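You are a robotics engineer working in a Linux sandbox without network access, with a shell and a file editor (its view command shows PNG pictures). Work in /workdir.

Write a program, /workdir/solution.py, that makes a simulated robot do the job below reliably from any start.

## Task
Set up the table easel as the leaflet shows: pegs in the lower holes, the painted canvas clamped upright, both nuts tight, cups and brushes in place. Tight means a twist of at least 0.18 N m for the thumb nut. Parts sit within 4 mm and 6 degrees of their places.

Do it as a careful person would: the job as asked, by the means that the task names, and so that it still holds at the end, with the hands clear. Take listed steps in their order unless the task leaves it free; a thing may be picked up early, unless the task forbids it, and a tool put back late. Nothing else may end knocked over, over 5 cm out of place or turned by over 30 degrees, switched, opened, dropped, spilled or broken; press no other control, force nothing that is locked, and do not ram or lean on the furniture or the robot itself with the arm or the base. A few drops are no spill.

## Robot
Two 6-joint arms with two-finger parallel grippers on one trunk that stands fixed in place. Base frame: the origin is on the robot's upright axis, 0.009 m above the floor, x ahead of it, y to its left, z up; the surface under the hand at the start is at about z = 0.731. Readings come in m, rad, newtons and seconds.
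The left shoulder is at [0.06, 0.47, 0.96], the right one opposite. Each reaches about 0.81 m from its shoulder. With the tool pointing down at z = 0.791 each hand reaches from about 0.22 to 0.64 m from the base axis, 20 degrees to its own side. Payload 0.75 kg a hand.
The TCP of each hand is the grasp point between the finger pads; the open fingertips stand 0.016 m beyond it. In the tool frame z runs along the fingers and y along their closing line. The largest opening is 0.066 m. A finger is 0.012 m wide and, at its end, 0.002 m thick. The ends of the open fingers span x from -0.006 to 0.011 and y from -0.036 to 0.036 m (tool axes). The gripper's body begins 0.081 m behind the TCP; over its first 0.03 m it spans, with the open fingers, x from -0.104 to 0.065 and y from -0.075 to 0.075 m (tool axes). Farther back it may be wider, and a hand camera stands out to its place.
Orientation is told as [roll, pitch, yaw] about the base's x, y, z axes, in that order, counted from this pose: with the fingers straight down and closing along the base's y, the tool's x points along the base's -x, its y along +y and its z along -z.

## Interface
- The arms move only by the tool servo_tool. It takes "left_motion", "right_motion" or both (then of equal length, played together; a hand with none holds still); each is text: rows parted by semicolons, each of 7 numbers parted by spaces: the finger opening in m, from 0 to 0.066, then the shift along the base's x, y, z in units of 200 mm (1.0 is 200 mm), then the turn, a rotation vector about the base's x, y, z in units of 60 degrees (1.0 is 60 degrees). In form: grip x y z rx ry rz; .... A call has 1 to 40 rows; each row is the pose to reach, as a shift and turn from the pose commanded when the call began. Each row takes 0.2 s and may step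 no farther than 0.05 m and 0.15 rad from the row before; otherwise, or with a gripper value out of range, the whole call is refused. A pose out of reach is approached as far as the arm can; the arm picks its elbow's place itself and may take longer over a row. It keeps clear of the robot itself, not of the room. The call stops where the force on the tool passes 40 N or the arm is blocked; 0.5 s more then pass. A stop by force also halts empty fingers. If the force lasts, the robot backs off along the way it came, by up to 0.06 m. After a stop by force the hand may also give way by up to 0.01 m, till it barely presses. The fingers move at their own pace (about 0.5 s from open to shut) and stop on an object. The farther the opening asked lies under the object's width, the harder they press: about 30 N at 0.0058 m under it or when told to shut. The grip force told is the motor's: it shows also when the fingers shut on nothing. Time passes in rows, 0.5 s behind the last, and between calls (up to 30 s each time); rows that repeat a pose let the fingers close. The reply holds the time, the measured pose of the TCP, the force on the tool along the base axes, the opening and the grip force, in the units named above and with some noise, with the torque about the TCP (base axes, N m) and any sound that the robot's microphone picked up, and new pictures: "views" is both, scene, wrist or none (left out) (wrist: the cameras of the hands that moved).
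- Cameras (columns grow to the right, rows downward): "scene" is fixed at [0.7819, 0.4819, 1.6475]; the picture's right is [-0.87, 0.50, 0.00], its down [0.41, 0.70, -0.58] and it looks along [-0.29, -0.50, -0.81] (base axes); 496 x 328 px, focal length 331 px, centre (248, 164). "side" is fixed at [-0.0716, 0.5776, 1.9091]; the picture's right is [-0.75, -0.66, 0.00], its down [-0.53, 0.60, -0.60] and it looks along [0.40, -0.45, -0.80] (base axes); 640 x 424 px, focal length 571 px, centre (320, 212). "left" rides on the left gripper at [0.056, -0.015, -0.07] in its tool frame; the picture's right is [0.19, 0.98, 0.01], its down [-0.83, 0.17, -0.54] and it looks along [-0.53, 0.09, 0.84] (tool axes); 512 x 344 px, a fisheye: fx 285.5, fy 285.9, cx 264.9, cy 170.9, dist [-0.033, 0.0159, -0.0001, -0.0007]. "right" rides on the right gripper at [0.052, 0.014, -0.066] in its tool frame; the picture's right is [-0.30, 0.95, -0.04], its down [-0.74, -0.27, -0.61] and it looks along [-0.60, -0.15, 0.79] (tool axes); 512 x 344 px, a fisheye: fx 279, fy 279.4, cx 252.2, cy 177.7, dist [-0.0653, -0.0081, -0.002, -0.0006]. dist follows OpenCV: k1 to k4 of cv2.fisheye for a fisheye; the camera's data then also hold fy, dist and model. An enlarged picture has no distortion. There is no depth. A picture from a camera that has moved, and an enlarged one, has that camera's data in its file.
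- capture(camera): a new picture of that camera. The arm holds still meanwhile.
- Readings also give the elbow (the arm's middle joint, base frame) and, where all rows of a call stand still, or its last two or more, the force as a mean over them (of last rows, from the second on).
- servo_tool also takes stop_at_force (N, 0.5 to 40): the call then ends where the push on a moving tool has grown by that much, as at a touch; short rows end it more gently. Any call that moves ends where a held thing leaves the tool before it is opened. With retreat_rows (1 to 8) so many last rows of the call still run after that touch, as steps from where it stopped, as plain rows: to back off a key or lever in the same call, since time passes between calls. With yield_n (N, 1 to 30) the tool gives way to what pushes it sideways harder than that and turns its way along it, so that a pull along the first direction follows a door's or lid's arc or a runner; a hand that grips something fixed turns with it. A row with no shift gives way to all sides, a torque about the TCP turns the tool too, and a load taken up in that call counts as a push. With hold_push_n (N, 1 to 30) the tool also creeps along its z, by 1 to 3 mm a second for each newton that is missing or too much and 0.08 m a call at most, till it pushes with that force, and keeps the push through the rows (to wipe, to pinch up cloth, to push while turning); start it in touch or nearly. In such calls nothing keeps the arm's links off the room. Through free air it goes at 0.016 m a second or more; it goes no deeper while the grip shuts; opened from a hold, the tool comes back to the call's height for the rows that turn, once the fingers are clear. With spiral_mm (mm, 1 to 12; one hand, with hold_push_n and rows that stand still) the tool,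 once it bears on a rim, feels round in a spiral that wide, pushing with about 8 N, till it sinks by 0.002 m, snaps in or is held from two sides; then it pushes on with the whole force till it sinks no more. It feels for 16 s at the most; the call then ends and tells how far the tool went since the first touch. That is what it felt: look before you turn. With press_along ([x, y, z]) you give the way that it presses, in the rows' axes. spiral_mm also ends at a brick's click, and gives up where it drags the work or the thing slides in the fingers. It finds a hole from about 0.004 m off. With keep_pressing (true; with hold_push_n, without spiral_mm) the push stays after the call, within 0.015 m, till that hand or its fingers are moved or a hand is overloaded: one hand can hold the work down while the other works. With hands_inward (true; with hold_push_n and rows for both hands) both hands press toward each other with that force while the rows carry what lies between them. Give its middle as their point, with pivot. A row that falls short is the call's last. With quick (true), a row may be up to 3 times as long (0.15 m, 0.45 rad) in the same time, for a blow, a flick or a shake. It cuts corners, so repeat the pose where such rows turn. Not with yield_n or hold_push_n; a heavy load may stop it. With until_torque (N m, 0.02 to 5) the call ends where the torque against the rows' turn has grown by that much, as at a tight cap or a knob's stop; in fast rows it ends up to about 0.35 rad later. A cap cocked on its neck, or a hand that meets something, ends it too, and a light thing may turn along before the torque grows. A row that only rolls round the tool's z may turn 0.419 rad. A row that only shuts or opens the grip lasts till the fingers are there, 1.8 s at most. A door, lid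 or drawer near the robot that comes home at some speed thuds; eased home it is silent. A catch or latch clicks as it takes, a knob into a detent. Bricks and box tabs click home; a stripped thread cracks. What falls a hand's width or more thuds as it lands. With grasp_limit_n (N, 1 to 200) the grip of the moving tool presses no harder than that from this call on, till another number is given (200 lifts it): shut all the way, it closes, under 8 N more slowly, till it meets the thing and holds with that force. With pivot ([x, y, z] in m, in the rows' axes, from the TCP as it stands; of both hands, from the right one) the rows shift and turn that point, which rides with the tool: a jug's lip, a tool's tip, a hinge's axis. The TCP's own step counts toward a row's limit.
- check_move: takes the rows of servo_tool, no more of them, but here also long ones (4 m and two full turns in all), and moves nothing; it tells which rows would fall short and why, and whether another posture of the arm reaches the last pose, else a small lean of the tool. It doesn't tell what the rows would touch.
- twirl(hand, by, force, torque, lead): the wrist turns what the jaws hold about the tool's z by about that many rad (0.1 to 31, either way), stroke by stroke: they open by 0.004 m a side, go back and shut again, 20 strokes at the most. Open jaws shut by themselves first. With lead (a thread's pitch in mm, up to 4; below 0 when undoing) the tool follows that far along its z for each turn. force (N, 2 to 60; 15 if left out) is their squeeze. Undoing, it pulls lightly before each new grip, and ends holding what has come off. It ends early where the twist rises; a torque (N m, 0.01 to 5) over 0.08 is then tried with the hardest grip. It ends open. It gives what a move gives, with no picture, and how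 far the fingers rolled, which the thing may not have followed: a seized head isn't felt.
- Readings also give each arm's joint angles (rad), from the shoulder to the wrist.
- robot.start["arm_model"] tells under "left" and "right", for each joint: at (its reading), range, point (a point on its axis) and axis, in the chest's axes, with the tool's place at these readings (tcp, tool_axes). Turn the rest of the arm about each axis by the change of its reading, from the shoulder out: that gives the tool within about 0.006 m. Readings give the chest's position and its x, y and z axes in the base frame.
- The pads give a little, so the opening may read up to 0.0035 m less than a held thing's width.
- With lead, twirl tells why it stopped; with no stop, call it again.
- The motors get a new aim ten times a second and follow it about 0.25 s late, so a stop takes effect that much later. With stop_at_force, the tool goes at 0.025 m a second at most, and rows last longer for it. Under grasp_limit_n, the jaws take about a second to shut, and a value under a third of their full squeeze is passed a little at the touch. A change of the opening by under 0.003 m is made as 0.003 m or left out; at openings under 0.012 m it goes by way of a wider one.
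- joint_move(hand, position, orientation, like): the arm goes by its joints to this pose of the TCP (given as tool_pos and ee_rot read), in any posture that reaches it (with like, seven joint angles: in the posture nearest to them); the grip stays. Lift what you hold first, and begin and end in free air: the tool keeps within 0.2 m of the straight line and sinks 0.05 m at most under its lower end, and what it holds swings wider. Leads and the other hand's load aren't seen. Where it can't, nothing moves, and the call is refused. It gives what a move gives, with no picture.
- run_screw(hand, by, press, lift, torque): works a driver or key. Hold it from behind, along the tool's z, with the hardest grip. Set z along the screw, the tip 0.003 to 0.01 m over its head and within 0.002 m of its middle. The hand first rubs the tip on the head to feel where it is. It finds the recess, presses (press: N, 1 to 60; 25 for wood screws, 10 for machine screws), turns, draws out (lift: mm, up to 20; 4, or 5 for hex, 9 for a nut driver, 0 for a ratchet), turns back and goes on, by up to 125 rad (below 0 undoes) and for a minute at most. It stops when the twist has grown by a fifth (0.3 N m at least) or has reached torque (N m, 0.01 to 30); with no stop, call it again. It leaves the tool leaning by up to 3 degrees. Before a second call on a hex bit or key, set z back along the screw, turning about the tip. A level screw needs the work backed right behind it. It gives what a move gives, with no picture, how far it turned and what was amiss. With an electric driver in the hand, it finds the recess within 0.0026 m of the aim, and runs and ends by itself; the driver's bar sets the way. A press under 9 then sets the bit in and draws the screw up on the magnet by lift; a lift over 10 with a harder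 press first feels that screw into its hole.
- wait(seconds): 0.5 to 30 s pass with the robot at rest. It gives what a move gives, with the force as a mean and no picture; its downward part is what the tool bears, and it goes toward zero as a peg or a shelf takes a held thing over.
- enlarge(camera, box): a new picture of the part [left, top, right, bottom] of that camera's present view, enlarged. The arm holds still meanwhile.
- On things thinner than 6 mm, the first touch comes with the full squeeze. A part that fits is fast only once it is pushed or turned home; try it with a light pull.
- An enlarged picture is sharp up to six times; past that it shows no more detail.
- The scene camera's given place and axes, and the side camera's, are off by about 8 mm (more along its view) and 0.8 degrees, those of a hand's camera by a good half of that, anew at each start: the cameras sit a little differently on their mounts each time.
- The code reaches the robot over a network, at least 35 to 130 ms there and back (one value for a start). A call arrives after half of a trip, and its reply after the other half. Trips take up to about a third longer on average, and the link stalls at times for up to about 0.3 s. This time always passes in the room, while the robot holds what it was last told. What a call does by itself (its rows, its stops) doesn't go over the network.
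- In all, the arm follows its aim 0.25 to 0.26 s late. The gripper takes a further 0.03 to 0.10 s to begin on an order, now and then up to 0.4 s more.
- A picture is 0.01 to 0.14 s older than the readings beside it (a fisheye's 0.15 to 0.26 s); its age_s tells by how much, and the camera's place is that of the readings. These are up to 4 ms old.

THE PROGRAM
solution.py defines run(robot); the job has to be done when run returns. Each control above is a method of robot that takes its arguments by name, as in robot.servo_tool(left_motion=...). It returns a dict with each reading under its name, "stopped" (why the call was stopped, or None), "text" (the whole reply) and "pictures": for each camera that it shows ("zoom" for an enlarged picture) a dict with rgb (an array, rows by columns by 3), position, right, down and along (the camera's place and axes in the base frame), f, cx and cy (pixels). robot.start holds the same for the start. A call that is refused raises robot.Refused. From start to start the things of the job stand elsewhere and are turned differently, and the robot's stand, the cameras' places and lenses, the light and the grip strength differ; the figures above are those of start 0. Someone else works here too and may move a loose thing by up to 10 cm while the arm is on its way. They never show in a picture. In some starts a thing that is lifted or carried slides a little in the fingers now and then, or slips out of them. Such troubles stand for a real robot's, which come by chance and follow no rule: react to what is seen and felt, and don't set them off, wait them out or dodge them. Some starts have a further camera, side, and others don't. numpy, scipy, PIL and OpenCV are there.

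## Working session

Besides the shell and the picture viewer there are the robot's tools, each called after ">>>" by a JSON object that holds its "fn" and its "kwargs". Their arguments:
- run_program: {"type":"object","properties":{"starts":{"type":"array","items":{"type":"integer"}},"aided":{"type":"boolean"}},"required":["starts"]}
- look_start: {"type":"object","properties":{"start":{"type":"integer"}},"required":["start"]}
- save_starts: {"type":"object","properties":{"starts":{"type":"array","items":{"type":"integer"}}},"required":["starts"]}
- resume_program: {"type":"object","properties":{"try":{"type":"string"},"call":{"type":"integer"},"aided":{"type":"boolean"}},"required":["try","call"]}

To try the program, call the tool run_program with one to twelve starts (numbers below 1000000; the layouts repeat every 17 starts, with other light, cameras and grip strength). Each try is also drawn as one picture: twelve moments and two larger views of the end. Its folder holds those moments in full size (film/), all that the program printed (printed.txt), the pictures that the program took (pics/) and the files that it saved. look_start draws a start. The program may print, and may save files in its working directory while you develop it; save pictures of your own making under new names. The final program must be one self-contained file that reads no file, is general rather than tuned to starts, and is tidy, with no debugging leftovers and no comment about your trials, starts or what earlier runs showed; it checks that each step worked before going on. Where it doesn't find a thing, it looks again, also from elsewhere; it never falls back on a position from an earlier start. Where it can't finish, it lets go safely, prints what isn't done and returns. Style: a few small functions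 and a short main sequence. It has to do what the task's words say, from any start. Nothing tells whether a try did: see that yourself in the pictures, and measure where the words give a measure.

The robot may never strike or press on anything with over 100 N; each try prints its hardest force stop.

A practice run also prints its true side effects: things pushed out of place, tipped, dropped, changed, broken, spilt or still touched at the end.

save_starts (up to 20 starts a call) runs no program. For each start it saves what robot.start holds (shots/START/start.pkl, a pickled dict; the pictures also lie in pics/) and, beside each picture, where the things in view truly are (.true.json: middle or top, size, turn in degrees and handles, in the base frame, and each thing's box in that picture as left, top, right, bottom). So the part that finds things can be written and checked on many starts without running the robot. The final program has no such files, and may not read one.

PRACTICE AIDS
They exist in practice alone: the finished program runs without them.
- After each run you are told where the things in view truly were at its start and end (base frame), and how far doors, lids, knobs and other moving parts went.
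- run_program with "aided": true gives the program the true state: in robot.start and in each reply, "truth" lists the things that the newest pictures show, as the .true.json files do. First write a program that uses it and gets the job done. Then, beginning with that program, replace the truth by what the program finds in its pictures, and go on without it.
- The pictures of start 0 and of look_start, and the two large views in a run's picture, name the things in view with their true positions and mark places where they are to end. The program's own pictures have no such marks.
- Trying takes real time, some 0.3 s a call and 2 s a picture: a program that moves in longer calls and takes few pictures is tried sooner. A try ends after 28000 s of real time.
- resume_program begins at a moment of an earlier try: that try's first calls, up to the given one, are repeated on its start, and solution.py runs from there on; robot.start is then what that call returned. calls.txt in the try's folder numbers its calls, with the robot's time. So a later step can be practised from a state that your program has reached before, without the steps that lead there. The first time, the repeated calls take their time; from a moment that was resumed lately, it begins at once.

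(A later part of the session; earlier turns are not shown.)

```bash
cd /workdir && cat src/e_plan.py src/ee_grips.py
```

```text
# ---------------------------------------------------------------- keeping clear

class Thing:
    """Something in the room. It goes along with its holder: a hand, or the part it is fitted to."""

    def __init__(self, name, shape, at):
        self.name, self.shape, self.holder, self.local = name, shape, None, at

    @property
    def pose(self):
        return self.holder.pose @ self.local if self.holder else self.local

    @pose.setter
    def pose(self, at):
        self.local = inverse(self.holder.pose) @ at if self.holder else at

    def pass_to(self, holder):
        at, self.holder = self.pose, holder
        self.pose = at

    def corners(self, margin=0.006):
        signs = np.array([(x, y, z) for x in (-1, 1) for y in (-1, 1) for z in (-1, 1)])
        points = np.vstack([carry(middle, signs * half) for middle, half, _ in self.shape.boxes])
        return carry(self.pose, np.where(signs < 0, points.min(0) - margin, points.max(0) + margin))


def beads(*strings):
    """Spheres (x, y, z, radius) strung between pairs of spheres given in mm."""
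    spheres = []
    for first, last in strings:
        count = int(norm(np.subtract(last, first)[:3]) / (first[3] + last[3]) * 2.2) + 2
        spheres.append(np.linspace(first, last, count if first != last else 1))
    return np.vstack(spheres) * MM


FOREARM_BEADS = beads(((0, 0, 0, 45), (0, 0, 170, 30)))
FORK_BEADS = beads(((0, 0, -95, 42), (0, 0, -55, 46)), ((0, 0, 0, 40),) * 2)
WRIST_BEADS = beads(((0, 0, 28, 40), (0, 0, 55, 40)))
PALM_BEADS = beads(((-22, 0, -113, 23), (-2, 0, -113, 23)), ((-9, -67, -86, 14), (-9, 67, -86, 14)),
                   ((9, -67, -86, 14), (9, 67, -86, 14)), ((-30, 0, -93, 11),) * 2, ((22, -15, -94, 11), (22, 15, -94, 11)),
                   ((-73, -12, -121, 16), (-73, 12, -121, 16)), ((-96, -13, -110, 16), (-96, 13, -110, 16)))
FINGER_BEADS = beads(((-4, 1.5, 13.5, 2.8), (-16, 11, -28, 10)), ((7, 1.5, 13.5, 2.8), (16, 11, -28, 10)),
                     ((1.5, 1.5, 13.5, 2.8),) * 2, ((-16, 15, -42, 14), (18, 15, -42, 14)), ((-10, 16, -62, 15), (10, 16, -62, 15)))


def hand_beads(arm, opening):
    finger = FINGER_BEADS + (0, opening / 2, 0, 0)
    camera = np.r_[arm.told_mount[:3, 3] - Z * 14 * MM, 13 * MM]
    return np.vstack([PALM_BEADS, camera, finger, finger * (1, -1, 1, 1)])


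def shape_beads(shape):
    """Spheres that fill a shape."""
    spheres = []
    for middle, half, _ in shape.boxes:
        radius = max(half.min(), 4 * MM)
        spans = [np.linspace(-1, 1, int(np.ceil(h / radius))) * max(h - radius, 0) for h in half]
        centres = carry(middle, np.stack(np.meshgrid(*spans), -1).reshape(-1, 3))
        spheres.append(np.c_[centres, np.full(len(centres), 1.3 * radius)])
    return np.vstack(spheres)


def placed(spheres, poses):
    centres = spheres[:, :3] @ np.swapaxes(poses[..., :3, :3], -1, -2) + poses[..., None, :3, 3]
    return np.concatenate([centres, np.broadcast_to(spheres[:, 3:], centres.shape[:-1] + (1,))], -1)


def arm_beads(arm, joints, hand):
    return np.concatenate([placed(spheres, poses) for spheres, poses in
                           zip((FOREARM_BEADS, FORK_BEADS, WRIST_BEADS, hand), links(joints, arm.shoulder))], -2)


class Obstacles:
    """Boxes and spheres to keep clear of."""

    def __init__(self, things, spheres=np.zeros((0, 4))):
        boxes = [(thing.pose @ middle, half) for thing in things for middle, half, _ in thing.shape.boxes]
        self.frames = np.array([inverse(middle)[:3] for middle, _ in boxes], np.float32)
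        self.halves = np.array([half for _, half in boxes], np.float32)
        self.spheres = spheres

    def gap(self, spheres):
        """The least distance to any obstacle, for each set of spheres."""
        flat = spheres.reshape(-1, 4).astype(np.float32)
        centres, squares = flat[:, :3].T.copy(), np.ones(len(flat), np.float32)
        for frame, half in zip(self.frames, self.halves):
            beyond = np.maximum(abs(frame[:, :3] @ centres + frame[:, 3:]) - half[:, None], 0)
            squares = np.minimum(squares, (beyond * beyond).sum(0))
        nearest = np.sqrt(squares)
        if len(self.spheres):
            nearest = np.minimum(nearest, (cdist(flat[:, :3], self.spheres[:, :3]) - self.spheres[:, 3]).min(1))
        return (nearest - flat[:, 3]).reshape(spheres.shape[:-1]).min(-1)


def route(arm, goal, obstacles, hand, margin=0.02):
    """A short list of joint values by which the arm gets to the goal without touching anything."""
    start, chance = arm.joints, np.random.default_rng(0)
    ends = np.array([start, goal])
    end_gaps, end_tools = obstacles.gap(arm_beads(arm, ends, hand)), arm.tool_at(ends)[:, :3, 3]

    def free(a, b):
        joints = np.linspace(a, b, int(abs(b - a).max() / 0.03) + 2)
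        away = norm(arm.tool_at(joints)[:, None, :3, 3] - end_tools)
        needed = np.minimum(margin, (end_gaps - 0.002 + 0.12 * away).min(1))
        return (obstacles.gap(arm_beads(arm, joints, hand)) >= needed).all()

    if free(start, goal):
        return [goal]
    trees = [[start]], [[goal]]
    for attempt in range(1500):
        spread = 0.15 + attempt / 700
        guess = start + (goal - start) * chance.uniform(-0.1, 1.1) + spread * chance.normal(size=6) * (0.6, 0.6, 0.6, 1, 1, 1)
        guess = np.clip(guess - (0, 0.8 * spread, 0, 0, 0, 0), LOWEST, HIGHEST)
        grown = []
        for tree in trees:
            nearest = sorted(tree, key=lambda path: norm(path[-1] - guess))[0]
            path = next((p + [guess] for p in (tree[0], nearest) if free(p[-1], guess)), None)
            if path:
                tree.append(path)
                grown.append(path)
        if len(grown) == 2:
            return grown[0][1:] + grown[1][-2::-1]
    return None


def facing(direction, hint):
    """Axes whose z is the direction and whose x is as near to the hint as it can be."""
    z = unit(direction)
    y = unit(np.cross(z, hint))
    return np.stack([np.cross(y, z), y, z], -1)


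def sighting_pose(arm, eye, target, spin=0.0):
    """The tool's pose at which its camera stands at the eye and sees the target past the fingers."""
    tool = hinge(2, spin)
    tool[..., :3, :3] = facing(np.subtract(target, eye), (-1, 0, -0.2)) @ tool[..., :3, :3] @ FREE_SIGHT.T
    tool[..., :3, 3] = eye - tool[..., :3, :3] @ arm.mount[:3, 3]
    return tool


def box_around(view, points, least=90):
    """The square of a picture that holds these points."""
    pixels = np.clip(view.pixels(points), 0, view.size)
    side = np.clip(np.ptp(pixels, axis=0).max() + 12, least, view.size.min())
    corner = np.clip((pixels.min(0) + pixels.max(0) - side) / 2, 0, view.size - side)
    return np.r_[corner, corner + side]


# ---------------------------------------------------------------- choosing grips

PAD = np.array([1.5, 0, 13]) * MM       # where the fingers bear on a thing, in the tool's frame
STAND_OFF = pose(-Z * 0.04)
ROOM = 0.016                            # how much wider than a thing the fingers open for it


class Grip:
    """A way to hold a part: the tool's pose in the part's frame, the width held and how awkward it is."""

    def __init__(self, tool, width, cost):
        self.tool, self.width, self.cost = tool, width, cost
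        self.opening = min(width + ROOM, WIDE_OPEN)


def pinches(point, across, width, cost=0.0, deep=0.0, slant_cost=0.0, step=12):
    """Grips from all round on one spot of a part (mm). Slant is the tool's angle to the part's z."""
    grips = []
    for slant in np.arange(-180, 180, step) * DEG:
        along = turn(across * slant) @ (-Z if across[2] == 0 else X)
        for side in (across, -across):
            axes = np.stack([np.cross(side, along), side, along], 1)
            tool = pose(np.array(point) * MM - axes @ (PAD - Z * deep * MM), axes)
            grips.append(Grip(tool, width * MM, cost + slant_cost * abs(slant)))
    return grips


def rail_grips(end, width, height):
    return [grip for x, cost in ((-end, 0.3), (-30, 0.1), (0, 0), (30, 0.1), (end, 0.3))
            for grip in pinches((x, 0, height), Y, width, cost)]


def brush_grips(height):
    return [grip for z in (35, height - 46, height - 21) for grip in pinches((0, 0, z), Y, 12, z / 150, 4)]


GRIPS = {
    "upright": [grip for z in (70, 115, 160) for across, width in ((X, 17.8), (Y, 13.8))
                for grip in pinches((0, 0, z), across, width, z / 150)],
    "cross rail": rail_grips(78, 28, 9),
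    "ledge": rail_grips(78, 48, 9),
    "clamp": rail_grips(78, 44.8, 11),
    "head rail": rail_grips(70, 21.8, 8.7),
    "peg": [grip for z in (26, 29) for grip in pinches((0, 0, z), Y, 14, z / 30, 2, 0.6)],
    "canvas": [grip for x, z in ((-60, 85), (-25, 85), (25, 85), (60, 85), (-60, 50), (60, 50), (-60, 15), (0, 15), (60, 15))
               for grip in pinches((x, 0, z), Y, 12, abs(x) / 300, step=20)],
    "nut": pinches((0, 0, 10), Y, 26.2, slant_cost=0.3, step=6),
    "cup": pinches((0, 0, 27), Y, 33.6, deep=3, slant_cost=0.3),
    "yellow brush": brush_grips(101),
    "green brush": brush_grips(111),
    "blue brush": brush_grips(121),
}
RAILS = ("cross rail", "ledge", "clamp", "head rail")
LOOKS_ALIKE = {"upright": 2, "cross rail": 2, "head rail": 2, "ledge": 1, "clamp": 1, "canvas": 1}


def spins(name):
    """The turns about a part's z that leave it as it was."""
    count = LOOKS_ALIKE.get(name, 24)
    return hinge(2, np.arange(count) * 2 * np.pi / count)


def padded(hand):
    """The hand with some room round it, the more the farther from the fingertips."""
    return hand + np.outer(np.clip(0.06 * (PAD[2] - hand[:, 2]), 0, 0.005), (0, 0, 0, 1))


def usable_grips(arm, name):
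    part = Obstacles([Thing(name, SHAPES[name], np.eye(4))])
    return [grip for grip in GRIPS[name] if part.gap(placed(padded(hand_beads(arm, grip.opening)), grip.tool)) > 2 * MM]


def strain(arm, tools, obstacles, opening):
    """How awkward each series of tool poses (last axis) is: infinite if out of reach or too near to something."""
    joints = arm.solve(tools)
    spare = leeway(joints).min(-1)
    fine = (spare > 0.03) & (abs(np.diff(joints, axis=-2)).max((-1, -2)) < 1.2)
    gap = obstacles.gap(arm_beads(arm, joints[fine], padded(hand_beads(arm, opening)))).min(-1, initial=1)
    costs = np.full(spare.shape, np.inf)
    costs[fine] = np.where(gap > 1 * MM, 0.1 / (spare[fine] + 0.05) + 1 * MM / (abs(gap) + 1 * MM), np.inf)
    return costs


def best_poses(arm, grips, choices, extra, leave, obstacles):
    """For each grip the least cost of holding the part at one of its choices of pose, and that pose.

    leave holds the shifts by which the part comes or goes."""
    at = choices @ np.array([grip.tool for grip in grips])[:, None]
    series = np.stack([at @ STAND_OFF, at] + [pose(shift) @ at for shift in leave], 2)
    costs = strain(arm, series, obstacles, max(grip.opening for grip in grips)) + extra
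    best = costs.argmin(1)
    return costs.min(1), np.broadcast_to(choices, at.shape)[np.arange(len(grips)), best]


def pick_costs(arm, grips, part, obstacles):
    """A rail that lies too far off may be taken askew."""
    skews = np.array([0, -15, 15, -28, 28] if part.name in RAILS else [0]) * DEG
    choices = np.array([[nudged(at, np.r_[0, 0, 0, Z * skew], carry(at @ grip.tool, PAD))
                         for at in part.pose @ spins(part.name) for skew in skews] for grip in grips])
    return best_poses(arm, grips, choices, np.resize(15 * abs(skews), choices.shape[1]), [Z * 0.04], obstacles)


def place_costs(arm, grips, seat, obstacles):
    leave = [seat.pose[:3, :3] @ seat.hover * share for share in (0.5, 1)]
    choices = np.array([seat.pose @ pose(axes=turn(X * lean)) @ spin for spin in spins(seat.name) for lean in seat.leans])
    return best_poses(arm, grips, choices[None], np.resize(3 * np.abs(seat.leans), len(choices)), leave, obstacles)


def meetings(arms, grips, name, place):
    """The pairs of grips with which both hands can hold the part at a place: both indices, cost, the part's pose."""
    poses = np.tile(np.eye(4), (400, 1, 1))
    poses[:, :3, :3] = Rotation.random(len(poses), 0).as_matrix()
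    poses[:, :3, 3] = place - poses[:, :3, :3] @ shape_beads(SHAPES[name])[:, :3].mean(0)
    costs, hands = [], []
    for arm, own in zip(arms, grips):
        tools = np.array([grip.tool for grip in own])
        joints = arm.solve(poses @ tools[:, None])
        spare = np.minimum(leeway(joints), 1.9 - abs(joints[..., 3]))
        raised = (poses @ tools[:, None])[..., 2, 2] > 0.3
        costs.append(np.where((spare > 0.2) & ~raised, 0.1 / abs(spare), np.inf).astype(np.float32))
        hands.append([placed(np.vstack([padded(hand_beads(arm, grip.opening)), WRIST_BEADS - (0, 0, HAND, 0)]), grip.tool)
                      for grip in own])
    pairs, right_hands = [], np.array(hands[1])
    for i, left_hand in enumerate(hands[0]):
        both = costs[0][i] + costs[1]
        near = np.flatnonzero(np.isfinite(both.min(1)))
        pairs += [(i, len(hands[0]) + j, both[j].min() + 0.015 / gap, poses[both[j].argmin()])
                  for j, gap in zip(near, Obstacles([], left_hand).gap(right_hands[near])) if gap > 0.012]
    return pairs


class Plan:
    """For every grip of either hand, what it costs to get the part from there to its seat, and the next move.

    A move is a place, or the index of the other hand's grip, with the part's pose there."""

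    def __init__(self, bench, part, seat):
        self.arms, self.obstacles = bench.arms, bench.round_about(part)
        self.grips = [usable_grips(arm, part.name) for arm in self.arms]
        for arm, own in zip(self.arms, self.grips):
            if part.holder is arm:
                own.append(Grip(inverse(part.local), float(arm.reading("width")), np.inf))
        self.holds = [(arm, grip) for arm, own in zip(self.arms, self.grips) for grip in own]
        self.awkward = np.array([grip.cost for _, grip in self.holds])
        if part.holder in self.arms:
            start = np.where(np.isinf(self.awkward), 0, np.inf)
        else:
            start, self.picks = self.for_all(pick_costs, part)
            start += self.awkward
        self.rest, self.moves = np.full(len(start), np.inf), {}
        self.add_place(seat, 0)
        onward = self.rest + self.awkward
        for stand in bench.stands(part.name):
            self.add_place(stand, 2 + (self.for_all(pick_costs, stand)[0] + onward).min())
        if (start + self.rest).min() > 3.5:
            self.add_handovers(part.name, np.array([0.3, 0, bench.floor + 0.38]))
        self.first = (start + self.rest).argmin()
        self.cost = (start + self.rest).min()

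    def for_all(self, costs_of, thing):
        each = [costs_of(arm, own, thing, self.obstacles) for arm, own in zip(self.arms, self.grips)]
        return [np.concatenate(column) for column in zip(*each)]

    def offer(self, hold, cost, move):
        if cost < self.rest[hold]:
            self.rest[hold], self.moves[hold] = cost, move

    def add_place(self, place, then):
        for hold, (cost, at) in enumerate(zip(*self.for_all(place_costs, place))):
            self.offer(hold, cost + then, (place, at))

    def add_handovers(self, name, where):
        pairs = meetings(self.arms, self.grips, name, where)
        for left, right, cost, at in pairs * 2:
            for giver, taker in ((left, right), (right, left)):
                self.offer(giver, 2 + cost + self.awkward[taker] + self.rest[taker], (taker, at))
```

```bash
cd /workdir && cat src/f_bench.py src/h_skills.py
```

```text
# ---------------------------------------------------------------- the bench

class Trouble(Exception):
    """A step did not work out."""


TABLE_GUESS = 0.742
SURVEY = [((0.38, 0.15, 0.40), (0.47, 0.10)), ((0.36, 0.08, 0.42), (0.62, 0.03)), ((0.30, 0.12, 0.40), (0.30, 0.08)),
          ((0.45, 0.30, 0.40), (0.62, 0.30)), ((0.38, 0.40, 0.40), (0.47, 0.42)), ((0.33, 0.42, 0.40), (0.30, 0.42))]


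def slab(low, high):
    return Thing("furniture", Shape().solid(np.divide(low, MM), np.divide(high, MM)), np.eye(4))


class Seat(Thing):
    """Where a part goes on the base. It comes down its own z by depth (mm); mark is what it has to meet."""

    def __init__(self, name, base, at, depth, mark=BASE, tight=False, leans=(0,), aside=0):
        super().__init__(name, SHAPES[name], at)
        self.holder, self.depth, self.mark, self.tight, self.leans = base, depth * MM, mark, tight, np.array(leans) * DEG
        self.mark_name = "base" if mark is BASE else "upright"
        self.hover = np.array([0, -aside, depth + 14]) * MM


def mm(x, y, z, axes=None):
    return pose(np.array([x, y, z]) * MM, axes)


def leaflet_steps(base):
    feet = [socket @ mm(0, 0, SOCKET_FLOOR) for socket in SOCKETS]
    middle = feet[0] @ mm(60, 0, 0)
    posts = [Shape().join(SHAPES["upright"], foot) for foot in feet]
    both = Shape().join(posts[0], np.eye(4)).join(posts[1], np.eye(4))
    peg = mm(0, 9, PEG_HOLES[0], turn(X * 90 * DEG))
    return [*(Seat("upright", base, foot, 36, tight=True) for foot in feet),
            Seat("cross rail", base, middle @ mm(0, 0, 36), STUD_TIP - 36, both),
            *(Seat("peg", base, foot @ peg, 16, post, tight=True) for foot, post in zip(feet, posts)),
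            Seat("ledge", base, middle @ mm(0, -10, 66), STUD_TIP - 66, both),
            Seat("canvas", base, middle @ mm(0, -15.5, 80), 7, both, leans=(2, 6, 10), aside=10),
            Seat("clamp", base, middle @ mm(0, -6.5, 174), STUD_TIP - 174, both),
            Seat("head rail", base, middle @ mm(0, 0, SHOULDER), STUD_TIP - SHOULDER, both),
            *(Seat("nut", base, foot @ mm(0, 0, 226), STUD_TIP - 226, post) for foot, post in zip(feet, posts)),
            *(Seat("cup", base, mm(*place, PLATE - 10), 10, tight=True) for place in CUP_PLACES),
            *(Seat(name, base, mm(*place, PLATE - 16), 16, tight=True) for name, place in BRUSH_PLACES.items())]


class Bench:
    """Both arms and what is known of the things before them."""

    def __init__(self, robot):
        reply = dict(robot.start)
        self.arms = [Arm(robot, name, reply) for name in ("left", "right")]
        self.floor = TABLE_GUESS
        self.things = [slab((0.2, -1, 0), (1, 1, self.floor + 0.15)), slab((0.5, -1, 0), (1, 1, self.floor + 0.26))]
        self.furniture = [slab((-0.3, -0.7, 0), (0.2, 0.7, 0.84))]
        self.base = None
        self.sightings = []
        self.chance = np.random.default_rng(0)

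    def other(self, arm):
        return self.arms[arm is self.arms[0]]

    def hand(self, arm):
        """Spheres that fill the hand and what it holds."""
        loads = [placed(shape_beads(thing.shape), thing.local) for thing in self.things if thing.holder is arm]
        return np.vstack([hand_beads(arm, arm.opening)] + loads)

    def body(self, arm):
        return arm_beads(arm, arm.joints, hand_beads(arm, arm.reading("width")))

    def obstacles(self, arm):
        return Obstacles([thing for thing in self.things if thing.holder is not arm] + self.furniture, self.body(self.other(arm)))

    def round_about(self, part):
        return Obstacles([thing for thing in self.things if thing is not part] + self.furniture)

    def stands(self, name):
        """Places on the base where a small part can be set down to be taken anew."""
        if name == "peg":
            return [Seat(name, self.base, mm(*place, PLATE - 16), 16) for place in BRUSH_PLACES.values()]
        return [Seat(name, self.base, mm(0, y, PLATE), 0) for y in (-56, 56) if name in ("nut", "cup")]

    def go(self, arm, joints):
        path = route(arm, joints, self.obstacles(arm), self.hand(arm))
        if path is None or not arm.travel(path):
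            raise Trouble(f"the {arm.name} arm found no free way")

    def park(self, arm):
        joints = arm.solve(pose((0.27, 0.52 * arm.side, self.floor + 0.33), TOOL_DOWN))
        if abs(joints - arm.joints).max() > 0.3:
            self.go(arm, joints)

    def overview(self, arm):
        """Wide pictures of the arm's half of the table, from high up."""
        self.park(self.other(arm))
        views = []
        for eye, target in SURVEY:
            mirror, up = np.array([1, arm.side, 1]), Z * self.floor
            self.go(arm, arm.solve(sighting_pose(arm, eye * mirror + up, np.r_[target, 0] * mirror + up)))
            views.append(arm.picture())
        return views

    def zoom(self, arm, points):
        arm.lens.pose = arm.pose @ arm.mount
        view = arm.picture(box_around(arm.lens, points))
        for sphere in self.body(self.other(arm)):
            radius = 1.2 * view.focus[0] * sphere[3] / norm(sphere[:3] - view.pose[:3, 3])
            cv2.circle(view.free, np.clip(view.pixels(sphere[:3]), -9999, 9999).astype(int).tolist(), int(radius), 0, -1)
        return view

    def look(self, arm, points, subjects=(), earlier=()):
        """An enlarged picture of some points, from a place with a free sight that differs from the earlier views'."""
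        target, count = points.mean(0), 4000
        outward = unit(self.chance.normal(size=(count, 3)) + 0.8 * Z)
        eyes = target + outward * (self.chance.uniform(0.13, 0.22, (count, 1)) + 0.4 * norm(np.ptp(points, axis=0)))
        joints = arm.solve(sighting_pose(arm, eyes, target, self.chance.uniform(-np.pi, np.pi, count)))
        cost = norm((joints - arm.joints) * (1, 1, 1, 0.4, 0.5, 0.3)) + 8 * np.maximum(0.4 - outward[:, 2], 0)
        for view in earlier:
            cost += 4 * (outward @ unit(view.pose[:3, 3] - target)) ** 4
        near = np.flatnonzero(leeway(joints) > 0.08)
        near = near[cost[near].argsort()[:500]]
        near = near[self.obstacles(arm).gap(arm_beads(arm, joints[near], self.hand(arm))) > 0.025][:120]
        if not len(near):
            raise Trouble(f"the {arm.name} camera has no place to look from")
        rays = points[:, None] + np.geomspace(0.06, 1, 16)[:, None] * (eyes[near, None, None] - points[:, None])
        covers = Obstacles([thing for thing in self.things if thing not in subjects] + self.furniture, self.body(self.other(arm)))
        hidden = (covers.gap(np.insert(rays, 3, 0, -1)) < 2 * MM).mean(1)
        self.go(arm, joints[near[(cost[near] + 6 * hidden).argmin()]])
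        return self.zoom(arm, points)

    def look_twice(self, arm, points, subjects):
        first = self.look(arm, points, subjects)
        return [first, self.look(arm, points, subjects, [first])]

    def refit(self, thing, views, spread, about=None, reach=5 * MM):
        """Fit a thing anew in some views, with the other things as what may hide it."""
        covers = [(other.shape, other.pose) for other in self.things
                  if other is not thing and norm(other.pose[:3, 3] - thing.pose[:3, 3]) < 0.3]
        return Fit(views, thing.shape, thing.pose, spread, about, covers, reach)

    def register(self, views, seat, part):
        """Shift the views' cameras so that each sees the seat's mark just where the model has it."""
        covers = [(thing.shape, thing.pose) for thing in self.things if thing is part or thing.name != seat.mark_name]
        for view in views:
            fit = Fit([view], seat.mark, self.base.pose, [0.002, 0.002, 0.0005] + [1e-4] * 3, view.pose, covers, 4 * MM)
            if fit.support > 0.4:
                view.pose = shifted(view.pose, self.base.pose[:3, 3] - fit.pose[:3, 3])

    def find_base(self, arm):
        """Make sure where the base stands now."""
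        on_table = [0.005, 0.005, 1e-5, 1e-5, 1e-5, 0.03]
        for attempt in range(3):
            view = self.look(arm, self.base.corners(0.02 + 0.04 * attempt) * (1, 1, 0) + Z * (self.floor + 0.03), [self.base])
            fit = self.refit(self.base, [view], on_table)
            if fit.support < 0.6:
                found = search_base(view, self.base.pose[:3, 3], 0.13, yaw_of(self.base.pose) + np.arange(-30, 31, 2) * DEG)
                self.base.pose = flat_pose(*found.pose[:2, 3], self.base.pose[2, 3], yaw_of(found.pose))
                fit = self.refit(self.base, [view], on_table)
            if fit.support > 0.6:
                self.base.pose = fit.pose
                return
        raise Trouble("the base is not to be seen")

    def sight_base(self, view, span):
        """Fit the base in a view and keep the result for the calibration."""
        fit = search_base(view, self.base.pose[:3, 3], span, yaw_of(self.base.pose) + np.arange(-6, 7, 2) * DEG)
        if fit.support > 0.65 and fit.count > 450:
            self.sightings.append((view, inverse(view.pose) @ fit.pose, fit.knowledge))

    def calibrate(self, views):
        self.base.pose = calibrate(self.arms, self.sightings, self.base.pose)
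        self.floor = self.base.pose[2, 3] - FEET * MM
        for view in views + [sighting[0] for sighting in self.sightings]:
            view.pose = view.arm.camera_for(view.told_joints)

    def varied_postures(self, arm, count):
        """Postures that differ as much as they can and all show the base."""
        chance, target = np.random.default_rng(1), carry(self.base.pose, (0, 0, 0.03))
        tools = [sighting_pose(arm, target + unit(chance.normal(size=3) * 0.8 + Z) * chance.uniform(0.28, 0.33),
                               target + self.base.pose[:3, 0] * chance.uniform(-0.04, 0.04), chance.uniform(-np.pi, np.pi))
                 for _ in range(1500)]
        joints = arm.solve([tool for tool in tools if tool[2, 2] < -0.3])
        joints = joints[leeway(joints) > 0.1]
        joints = joints[self.obstacles(arm).gap(arm_beads(arm, joints, self.hand(arm))) > 0.04]
        chosen, weights = [arm.joints], (2, 2, 2, 1, 1.5, 0.5)
        for _ in range(count):
            chosen.append(joints[cdist(joints * weights, np.array(chosen) * weights).min(1).argmax()])
        return sorted(chosen[1:], key=lambda q: q[5])

    def survey(self):
        views = self.overview(self.arms[0]) + self.overview(self.arms[1])
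        fit = max((search_base(view, np.array([0.45, 0, self.floor]), 0.3, np.arange(0, 360, 3) * DEG)
                   for view in views[::len(SURVEY)]), key=lambda fit: fit.support * min(fit.count, 700))
        self.base = Thing("base", BASE, fit.pose)
        for view in views:
            self.sight_base(view, 0.06)
        self.calibrate(views)
        corners = np.array([(x, y, 0.02) for x in (-0.15, 0.15) for y in (-0.08, 0.08)])
        for arm in self.arms[::-1]:
            self.park(self.other(arm))
            for joints in self.varied_postures(arm, 5):
                self.go(arm, joints)
                self.sight_base(self.zoom(arm, carry(self.base.pose, corners)), 0.03)
                self.calibrate(views)
        return views


# ---------------------------------------------------------------- handling

LOOSE = [0.005] * 3 + [0.05, 0.05, 0.15]
IN_HAND = [0.004] * 3 + [0.08, 0.15, 0.08]
SHIFT_ONLY = [0.002] * 3 + [0.004] * 3
GRIP_FORCE = {"cup": 15, "canvas": 25}


def round_point(centre, radius):
    return centre + np.vstack([np.eye(3), -np.eye(3)]) * radius


def update(bench, part, views, spread, about=None, reach=5 * MM):
    fit = bench.refit(part, views, spread, about, reach)
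    if fit.support < 0.45:
        raise Trouble(f"the {part.name} is not where it should be")
    part.pose = fit.pose


def inspect(bench, arm, part):
    update(bench, part, bench.look_twice(arm, part.corners(0.012), [part]), LOOSE)


def holds(arm, width):
    return width - 0.005 < arm.reading("width") < width + 0.01


def take(bench, arm, part, grip, at):
    """Close the fingers on a part. at is the pose that it has in this grip."""
    turned = inverse(part.pose) @ at
    arm.opening = grip.opening
    bench.go(arm, arm.solve(at @ grip.tool @ STAND_OFF))
    update(bench, part, [bench.zoom(arm, part.corners(0.012))], SHIFT_ONLY)
    goal = part.pose @ turned @ grip.tool
    for back in (0.02, 0):
        arm.slide(shifted(goal @ pose(-Z * back), Z * MM))
        arm.settle(goal @ pose(-Z * back), PAD, 0.0008 + back / 20, tries=3)
    arm.grip(0, grasp_limit_n=GRIP_FORCE.get(part.name, 200))
    if not holds(arm, grip.width):
        let_go(arm, grip.opening)
        raise Trouble(f"the fingers missed the {part.name}")
    giver = part.holder
    part.holder, part.local = arm, inverse(grip.tool)
    if giver in bench.arms:
        let_go(giver)
    else:
        arm.slide(shifted(goal, Z * 0.04))


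def let_go(arm, opening=None):
    arm.relax()
    arm.grip(opening or min(float(arm.reading("width")) + ROOM, WIDE_OPEN))
    arm.slide(arm.pose @ STAND_OFF)


def check_hold(bench, arm, part):
    """See how the part sits in the fingers."""
    update(bench, part, [arm.picture()], IN_HAND, arm.pose @ pose(PAD), 7 * MM)


def line_up(bench, arm, part, seat, at):
    """Bring the part before its seat, and let the other hand's camera measure the one against the other."""
    other = bench.other(arm)
    at = inverse(bench.base.pose) @ at
    bench.find_base(other)
    at = bench.base.pose @ at
    bench.park(other)
    bench.go(arm, arm.solve(shifted(at, seat.pose[:3, :3] @ seat.hover) @ inverse(part.local)))
    mouth = seat.pose @ pose(Z * (seat.depth + 0.008))
    points = np.vstack([round_point(carry(mouth, (x, 0, 0)), 0.028) for x in ((-0.06, 0.06) if part.name in RAILS + ("canvas",) else (0,))])
    views = bench.look_twice(other, points, [part] + [thing for thing in bench.things if thing.name == seat.mark_name])
    update(bench, part, views + [arm.picture()], IN_HAND, arm.pose @ pose(PAD))
    bench.register(views, seat, part)
    update(bench, part, views, SHIFT_ONLY, reach=3 * MM)
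    bench.park(other)
    return at


def height_over(part, at):
    return carry(inverse(at), part.pose[:3, 3])[2]


def lower(arm, part, seat, at):
    """Lead the part down into its seat."""
    def goal(height):
        return shifted(at, seat.pose[:3, 2] * height) @ inverse(part.local)

    arm.slide(goal(seat.depth + 0.004), 0.005)
    arm.settle(goal(seat.depth + 0.004), part.local[:3, 3], tries=4)
    if seat.tight:
        arm.slide(goal(seat.depth - 0.002), 0.002)
        arm.send([arm.aim] * 3, hold_push_n=10, spiral_mm=3, press_along=(-seat.pose[:3, 2]).tolist())
    else:
        for height in np.linspace(seat.depth, -0.003, int(seat.depth / 0.025) + 2)[1:]:
            arm.slide(goal(height), 0.005)
            if height_over(part, seat.pose) > height + 0.009:
                break


def set_down(bench, arm, part, seat, at):
    at = line_up(bench, arm, part, seat, at)
    lower(arm, part, seat, at)
    part.pass_to(bench.base)
    let_go(arm)


def fetch(bench, part, seat):
    """Take the part, and pass it on or set it down and take it anew, till a hand holds it fit for its seat."""
    for _ in range(6):
        if part.holder not in bench.arms:
            arm = bench.arms[int(part.pose[1, 3] < 0)]
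            bench.park(bench.other(arm))
            inspect(bench, arm, part)
        plan = Plan(bench, part, seat)
        if np.isinf(plan.cost):
            raise Trouble(f"no hand can get the {part.name} to its place")
        arm, grip = plan.holds[plan.first]
        goal, at = plan.moves[plan.first]
        if part.holder is not arm:
            bench.park(bench.other(arm))
            take(bench, arm, part, grip, plan.picks[plan.first])
            check_hold(bench, arm, part)
        elif goal is seat:
            return arm, at
        elif isinstance(goal, Seat):
            set_down(bench, arm, part, goal, at)
        else:
            taker, grip = plan.holds[goal]
            bench.park(taker)
            bench.go(arm, arm.solve(at @ inverse(part.local)))
            inspect(bench, taker, part)
            take(bench, taker, part, grip, part.pose)
            bench.park(arm)
            check_hold(bench, taker, part)
    raise Trouble(f"the {part.name} won't sit right in the hand")
```

```bash
cd /workdir && for f in tools/build.py tools/lib.py tools/dev_common.py tools/dev_setup.py tools/dev_trace.py tools/resume.py tools/stack.py tools/truths.py tools/embed.py tmp/e2.py tmp/e3.py; do echo "=== $f"; cat $f; done; ls runs runs/018_start0
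```

```text
=== tools/build.py
# usage: build.py [dev files...]  -> solution.py = src/*.py + dev files
import sys,glob
def source(): return ''.join(open(f).read() for f in sorted(glob.glob('/workdir/src/*.py')))
if __name__=='__main__':
    s=source()+''.join('\n'+open(f).read() for f in sys.argv[1:])
    compile(s,'solution.py','exec');open('/workdir/solution.py','w').write(s);print(len(s.split('\n')),'lines')
=== tools/lib.py
import sys,glob,pickle,os
sys.path[:0]=['/workdir/tools']
for _f in sorted(glob.glob('/workdir/src/*.py')): exec(compile(open(_f).read(),_f,'exec'))
from mont import mont
np.set_printoptions(precision=2,suppress=True,linewidth=190)
U6=np.repeat([MM,DEG],3)
class FakeRobot:
    def __init__(s,start): s.start=start
def fake(n=0): return FakeRobot(pickle.load(open(f'/workdir/shots/{n}/start.pkl','rb')))
def draw(v,items,scale=1,mask=True):
    im=v.rgb[...,::-1].copy()
    if mask: im[v.free==0]=im[v.free==0]*.7+(60,0,0)
    im=cv2.resize(im,None,fx=scale,fy=scale,interpolation=cv2.INTER_CUBIC)
    for sh,T in items:
        eye=carry(inverse(T),v.pose[:3,3]);p,t,d=sh.outline(eye);p=p[~sh.hides(eye,p)]
        for u in v.pixels(carry(T,p)):
            if abs(u).max()<3000: cv2.circle(im,tuple(((u+.5)*scale*4-2).round().astype(int).tolist()),3,(0,255,0),-1,cv2.LINE_AA,2)
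    return im
def true_pose(t): return flat_pose(*t['centre'][:2],t['foot_top_z'][0],t['yaw']*DEG)
def unpack(d):
    v=View(dict(rgb=d['rgb'],right=X,down=Y,along=Z,position=X,f=1,cx=0,cy=0));v.pose=d['pose'];v.focus=d['focus'];v.centre=d['centre'];v.dist=d['dist'];v.opening=d['opening'];v.told_joints=d['told'];v.name=d['arm'];v.mount=d['mount'];v.told_mount=d['told_mount']
    mask_fingers(v,d['mount']);return v
def kind_of(n): return {'easel upright':'upright','rest peg':'peg','picture ledge':'ledge','top clamp':'clamp','painted canvas':'canvas','dipper cup':'cup','thumb nut':'nut','easel base':'base'}.get(n,n.replace('stencil ',''))
=== tools/dev_common.py
import pickle
np.set_printoptions(precision=2, suppress=True, linewidth=190)
U6 = np.repeat([MM, DEG], 3)
LOG = open('log.txt', 'w')
def log(*a): print(*a, file=LOG, flush=True)
def pack(v):
    return dict(rgb=v.rgb, pose=v.pose, focus=v.focus, centre=v.centre, dist=v.dist, arm=v.arm.name, opening=v.opening, told=v.told_joints, mount=v.arm.mount, told_mount=v.arm.told_mount)
def arm_state(a): return dict(offsets=a.offsets, shoulder=a.shoulder, mount=a.mount, aim=a.aim, way=a.way, opening=a.opening)
=== tools/dev_setup.py
def true_pose(t): return flat_pose(*t['centre'][:2], t['foot_top_z'][0], t['yaw'] * DEG)
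def kind_of(n): return {'easel upright':'upright','rest peg':'peg','picture ledge':'ledge','top clamp':'clamp','painted canvas':'canvas','dipper cup':'cup','thumb nut':'nut','easel base':'base'}.get(n,n.replace('stencil ',''))
class Counted:
    def __init__(s, robot, n=0): s.robot, s.n, s.start, s.talk = robot, n, robot.start, False
    def __getattr__(s, k):
        f = getattr(s.robot, k)
        if k == 'Refused': return f
        def call(**kw):
            s.n += 1; r = f(**kw)
            if r.get('stopped') or s.talk or 'sound' in r['text'].lower() or 'heard' in r['text'].lower(): log('CALL', s.n, k, r['text'][:r['text'].find('time_s')][:500], [(a, b) for a, b in r.items() if not a.startswith(('left_', 'right_', 'chest', 'pic', 'text', 'truth'))])
            return r
        return call
def resumed(robot):
    R = Counted(robot, STATE['call'])
    R.start = dict(robot.start, pictures={n: R.capture(camera=n)['pictures'][n] for n in ('left', 'right')})
    R.start.update({k: v for k, v in R.wait(seconds=.5).items() if k != 'pictures'})
    b = MAIN(R)
    for a, s in zip(b.arms, STATE['arms']): a.__dict__.update(s)
    if 'things' in STATE:
        load_state(b, STATE)
    else:
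        tr = STATE['truth']; W = shifted(STATE['base'], -Z * FEET * MM) @ inverse(true_pose(tr[0]))
        b.base = Thing('base', BASE, STATE['base']); b.floor = b.base.pose[2, 3] - FEET * MM
        b.things = [b.base] + [Thing(kind_of(t['name']), SHAPES[kind_of(t['name'])], W @ true_pose(t)) for t in tr[1:]]
        b.furniture += [slab((0.2, -1, 0), (1, 1, b.floor)), slab((max(t.pose[0, 3] for t in b.things if t.name == 'upright') + .05, -.2, 0), (1, .2, 1.02))]
    return b
def load_state(b, S):
    mk = lambda n, boxes, local: Thing(n, BASE if n == 'base' else SHAPES[n] if n in SHAPES else shape_of(boxes), local)
    b.things = [mk(n, bx, l) for n, bx, l, h in S['things']]; b.furniture = [mk(n, bx, l) for n, bx, l in S['furniture']]
    for t, (n, bx, l, h) in zip(b.things, S['things']): t.holder = None if h is None else (b.arms + b.things)[h]
    b.base = b.things[0]; b.floor = S['floor']; b.__dict__.update(S.get('more', {}))
def shape_of(boxes): s = Shape(); s.boxes = boxes; return s
def save(b, tag):
    R = b.arms[0].robot
    pickle.dump(dict(call=R.n, arms=[arm_state(a) for a in b.arms], floor=b.floor, things=[(t.name, t.shape.boxes, t.local, (b.arms + b.things).index(t.holder) if t.holder else None) for t in b.things], furniture=[(t.name, t.shape.boxes, t.local) for t in b.furniture], more={k: getattr(b, k) for k in ('done',) if hasattr(b, k)}), open(f'state_{tag}.pkl', 'wb'))
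    log('STATE', tag, 'call', R.n, 'time', b.arms[0].reply['time_s'])
SHOTS = [0]
def show(views, items, tag):
    ims = []
    for v in views:
        im = v.rgb[..., ::-1].copy(); im[v.free == 0] = im[v.free == 0] * .8 + (40, 0, 0)
        for sh, T in items:
            eye = carry(inverse(T), v.pose[:3, 3]); p, t, d = sh.outline(eye); p = p[~sh.hides(eye, p)]
            for u in v.pixels(carry(T, p)):
                if abs(u).max() < 3000: cv2.circle(im, tuple((u * 4).round().astype(int).tolist()), 3, (0, 255, 0), -1, cv2.LINE_AA, 2)
        ims.append(cv2.resize(im, (im.shape[1] * 440 // im.shape[0], 440), interpolation=cv2.INTER_AREA))
    SHOTS[0] += 1; cv2.imwrite(f'v{SHOTS[0]:03d}_{tag}.jpg'.replace(' ', ''), np.hstack(ims))
=== tools/dev_trace.py
MAIN = Bench
def st(a, tag, ref=None):
    log(' ', tag, a.name[0], 't', a.reply['time_s'], 'F', a.reading('wrist_force'), 'w', round(a.reading('width') / MM, 1), 'g', a.reading('grasp_force'), '' if ref is None else twist_to(ref, a.pose) / U6)
_refit = Bench.refit
def refit(b, th, views, spread, about=None, reach=5 * MM):
    f = _refit(b, th, views, spread, about, reach); import sys
    tag = sys._getframe(2).f_code.co_name
    show(views, [(th.shape, f.pose)], tag + '_' + th.name)
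    log(' ', SHOTS[0], tag, th.name, 'moved', twist_to(th.pose, f.pose) / U6, 'sup', round(f.support, 2), f.count); return f
Bench.refit = refit
_register = Bench.register
def register(b, views, seat, part):
    p = [v.pose[:3, 3].copy() for v in views]; _register(b, views, seat, part); show(views, [(seat.mark, b.base.pose)], 'register'); log(' ', SHOTS[0], 'register', [(v.pose[:3, 3] - q) / MM for v, q in zip(views, p)])
Bench.register = register
_plan = Plan.__init__
def plan_init(p, b, part, seat):
    _plan(p, b, part, seat); a, g = p.holds[p.first]; m = p.moves.get(p.first, [None])[0]
    log('  plan', part.name, round(p.cost, 2), a.name, 'pad', carry(g.tool, PAD) / MM, 'z', g.tool[:3, 2], 'y', g.tool[:3, 1], 'seat' if m is seat else 'stand' if isinstance(m, Seat) else m)
Plan.__init__ = plan_init
WATCH = []
_send = Arm.send
def send(a, aims, **o):
    r = _send(a, aims, **o)
    if WATCH: part, at = WATCH; log('    ', twist_to(np.eye(4), inverse(at) @ part.pose) / U6, 'F', a.reading('wrist_force'), 'T', a.reading('ft_torque'), 'w', round(a.reading('width') / MM, 1), a.reply['time_s'], list(o))
    return r
Arm.send = send
_lower = lower
def lower(arm, part, seat, at):
    save(BENCH[0], 'hover%d' % arm.robot.n); WATCH[:] = part, at
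    try: return _lower(arm, part, seat, at)
    finally: WATCH[:] = []
BENCH = []
def verify(b, arm, part, seat):
    at = min(seat.pose @ spins(part.name), key=lambda p: norm(twist_to(p, part.pose)[3:])); part.pose = at
    inspect(b, arm, part); e = twist_to(np.eye(4), inverse(at) @ part.pose) / U6; log('VERIFY', part.name, e); print(part.name, e)
    if norm(e[:3]) < 3: part.pose = seat.pose
def steps(b, ks):
    BENCH[:] = [b]; S = leaflet_steps(b.base)
    for k in ks:
        seat = S[k]; log('STEP', k, seat.name)
        part = min((t for t in b.things if t.name == seat.name and t.holder is not b.base), key=lambda t: norm(t.pose[:3, 3] - seat.pose[:3, 3]))
        arm, at = fetch(b, part, seat); set_down(b, arm, part, seat, at); verify(b, arm, part, seat); save(b, 'done%d' % k)
=== tools/resume.py
# usage: resume.py TRYDIR tag devfile...   builds solution.py for resuming
import sys,pickle,subprocess,glob
sys.path.insert(0,'/workdir/tools')
from embed import embed
d=glob.glob(f'/workdir/runs/{sys.argv[1]}*')[0]
if sys.argv[2]=='survey':
    S=pickle.load(open(d+'/survey.pkl','rb')); S={k:S[k] for k in('base','arms','truth')}; S['call']=85
else: S=pickle.load(open(f'{d}/state_{sys.argv[2]}.pkl','rb'))
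embed(S); subprocess.run(['python','/workdir/tools/build.py','tools/dev_common.py','tmp/state.py','tools/dev_setup.py']+sys.argv[3:]); print('try',d.split('/')[-1],'call',S['call'])
=== tools/stack.py
# stack.py out.png width files... : vertical stack
import sys,cv2,numpy as np
W=int(sys.argv[1]); rows=[[]]; 
for f in sys.argv[2:]:
    im=cv2.imread(f); k=float(__import__('os').environ.get('K',1)); im=cv2.resize(im,None,fx=k,fy=k,interpolation=cv2.INTER_AREA)
    cv2.putText(im,f.split('/')[-1][:-4],(3,14),0,.5,(0,255,255),1)
    if sum(i.shape[1] for i in rows[-1])+im.shape[1]>W and rows[-1]: rows.append([])
    rows[-1].append(im[:,:W])
out=[]
for r in rows:
    h=max(i.shape[0] for i in r); x=np.hstack([np.pad(i,((0,h-i.shape[0]),(0,0),(0,0))) for i in r]); out.append(np.pad(x,((0,0),(0,W-x.shape[1]),(0,0))))
cv2.imwrite('/workdir/tmp/m.png',np.vstack(out))
=== tools/truths.py
import json,glob,pickle,sys
def things(s):
    out=[]
    for f in sorted(glob.glob(f'/workdir/shots/{s}/pics/*.true.json')):
        for t in json.load(open(f))['things']:
            if not any(o['name']==t['name'] and o['centre']==t['centre'] for o in out): out.append(t)
    return out
if __name__=='__main__':
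    for s in map(int,sys.argv[1:]):
        d=pickle.load(open(f'/workdir/shots/{s}/start.pkl','rb'))
        print('start',s,d['left_tool_pos'],d['right_tool_pos'],[(k,v['rgb'].shape[:2],v['f'],list(v['position'].round(2).tolist())) for k,v in d['pictures'].items() if k in('scene','side')])
        print('  '+'; '.join(f"{t['name'].split()[0][:5] if 'brush' in t['name'] or 'rail' in t['name'] else t['name'].split()[-1]} {t['centre'][0]*1000:.0f},{t['centre'][1]*1000:.0f},{t['foot_top_z'][0]*1000:.0f}-{t['foot_top_z'][1]*1000:.0f} y{t['yaw']:.0f}"+(f" T{t['tilt']}" if t['tilt'] else '') for t in things(s)))
=== tools/embed.py
import pickle,base64,zlib
def embed(obj,path='/workdir/tmp/state.py'):
    open(path,'w').write('import pickle,base64,zlib\nSTATE=pickle.loads(zlib.decompress(base64.b64decode(%r)))\n'%base64.b64encode(zlib.compress(pickle.dumps(obj))))
=== tmp/e2.py
def run(robot):
    b = resumed(robot); R = b.arms[1]; R.slide(shifted(R.pose, Z * .04)); R.relax(); a0 = R.aim.copy(); D = []
    def rec(k): D.append((k, R.aim - a0, R.told_joints() - a0, R.reading('wrist_force'), R.reading('ft_torque'), R.reading('joint angles'), R.reply['time_s']))
    for u in list(range(0, 17)) + list(range(15, -17, -1)) + list(range(-15, 5)):
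        R.send([a0 + u * .001 * np.array([.7, 1.5, 1, 1, .7, 1])]); rec('ramp')
    amp = np.array([.006, .022, .014, .010, .006, .01])
    for k in range(16):
        t = a0 + b.chance.normal(size=6) * .003
        R.send([t + amp * (-1) ** i * (1 - i / 8) for i in range(9)]); rec('dither')
    for k in range(16):
        t = a0 + b.chance.normal(size=6) * .003
        R.send([t - amp * 2, t - amp * 2, t - amp, t]); rec('oneway')
    pickle.dump((a0, D), open('D.pkl', 'wb'))
=== tmp/e3.py
SAMPLES = []
def travel(self, path, step=0.04):
    before = self.joints if len(path) == 1 else path[-2]
    done = self.follow(path, step)
    SAMPLES.append((self.name, self.aim.copy(), self.told_joints(), path[-1] - before, done, self.reading('wrist_force'), self.reading('ft_torque')))
    return done
Arm.travel = travel
def run(robot):
    t0 = time.time()
    b = Bench(robot)
    for a in b.arms: a.aim = a.told_joints()
    first = [a.aim.copy() for a in b.arms]
    views = b.survey()
    print('survey', round(time.time() - t0), 's; sightings', len(b.sightings))
    E = np.array([twist_to(b.base.pose, v.pose @ f) / U6 for v, f, k in b.sightings]); log(E)
    print('resid rms', np.sqrt((E ** 2).mean(0)))
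    pickle.dump(dict(first=first, samples=SAMPLES, views=[pack(v) for v in views], sight=[(pack(v), f, k) for v, f, k in b.sightings], base=b.base.pose, arms=[arm_state(a) for a in b.arms], truth=robot.start.get('truth')), open('survey.pkl', 'wb'))
runs:
002_start0
003_start0
004_start0
005_start14
006_start14
007_start14
008_start0
009_start0
010_start0
010_start17
010_start3
011_start0
011_start17
011_start3
011_start8
012_start0
013_start0
013_start8
014_start0
015_start0
016_start0
017_start0
018_start0
019_start0
020_start10
020_start12
020_start15
020_start2
020_start6
020_start7

runs/018_start0:
calls.txt
film
film.png
log.txt
pics
printed.txt
solution.py
state_done0.pkl
state_hover126.pkl
state_hover182.pkl
v001_inspect_upright.jpg
v002_take_upright.jpg
v003_check_hold_upright.jpg
v004_line_up_base.jpg
v005_line_up_upright.jpg
v006_register.jpg
v007_line_up_upright.jpg
v008_inspect_upright.jpg
v009_inspect_upright.jpg
v010_take_upright.jpg
v011_check_hold_upright.jpg
v012_line_up_base.jpg
v013_line_up_upright.jpg
v014_register.jpg
v015_line_up_upright.jpg
v016_inspect_upright.jpg
```

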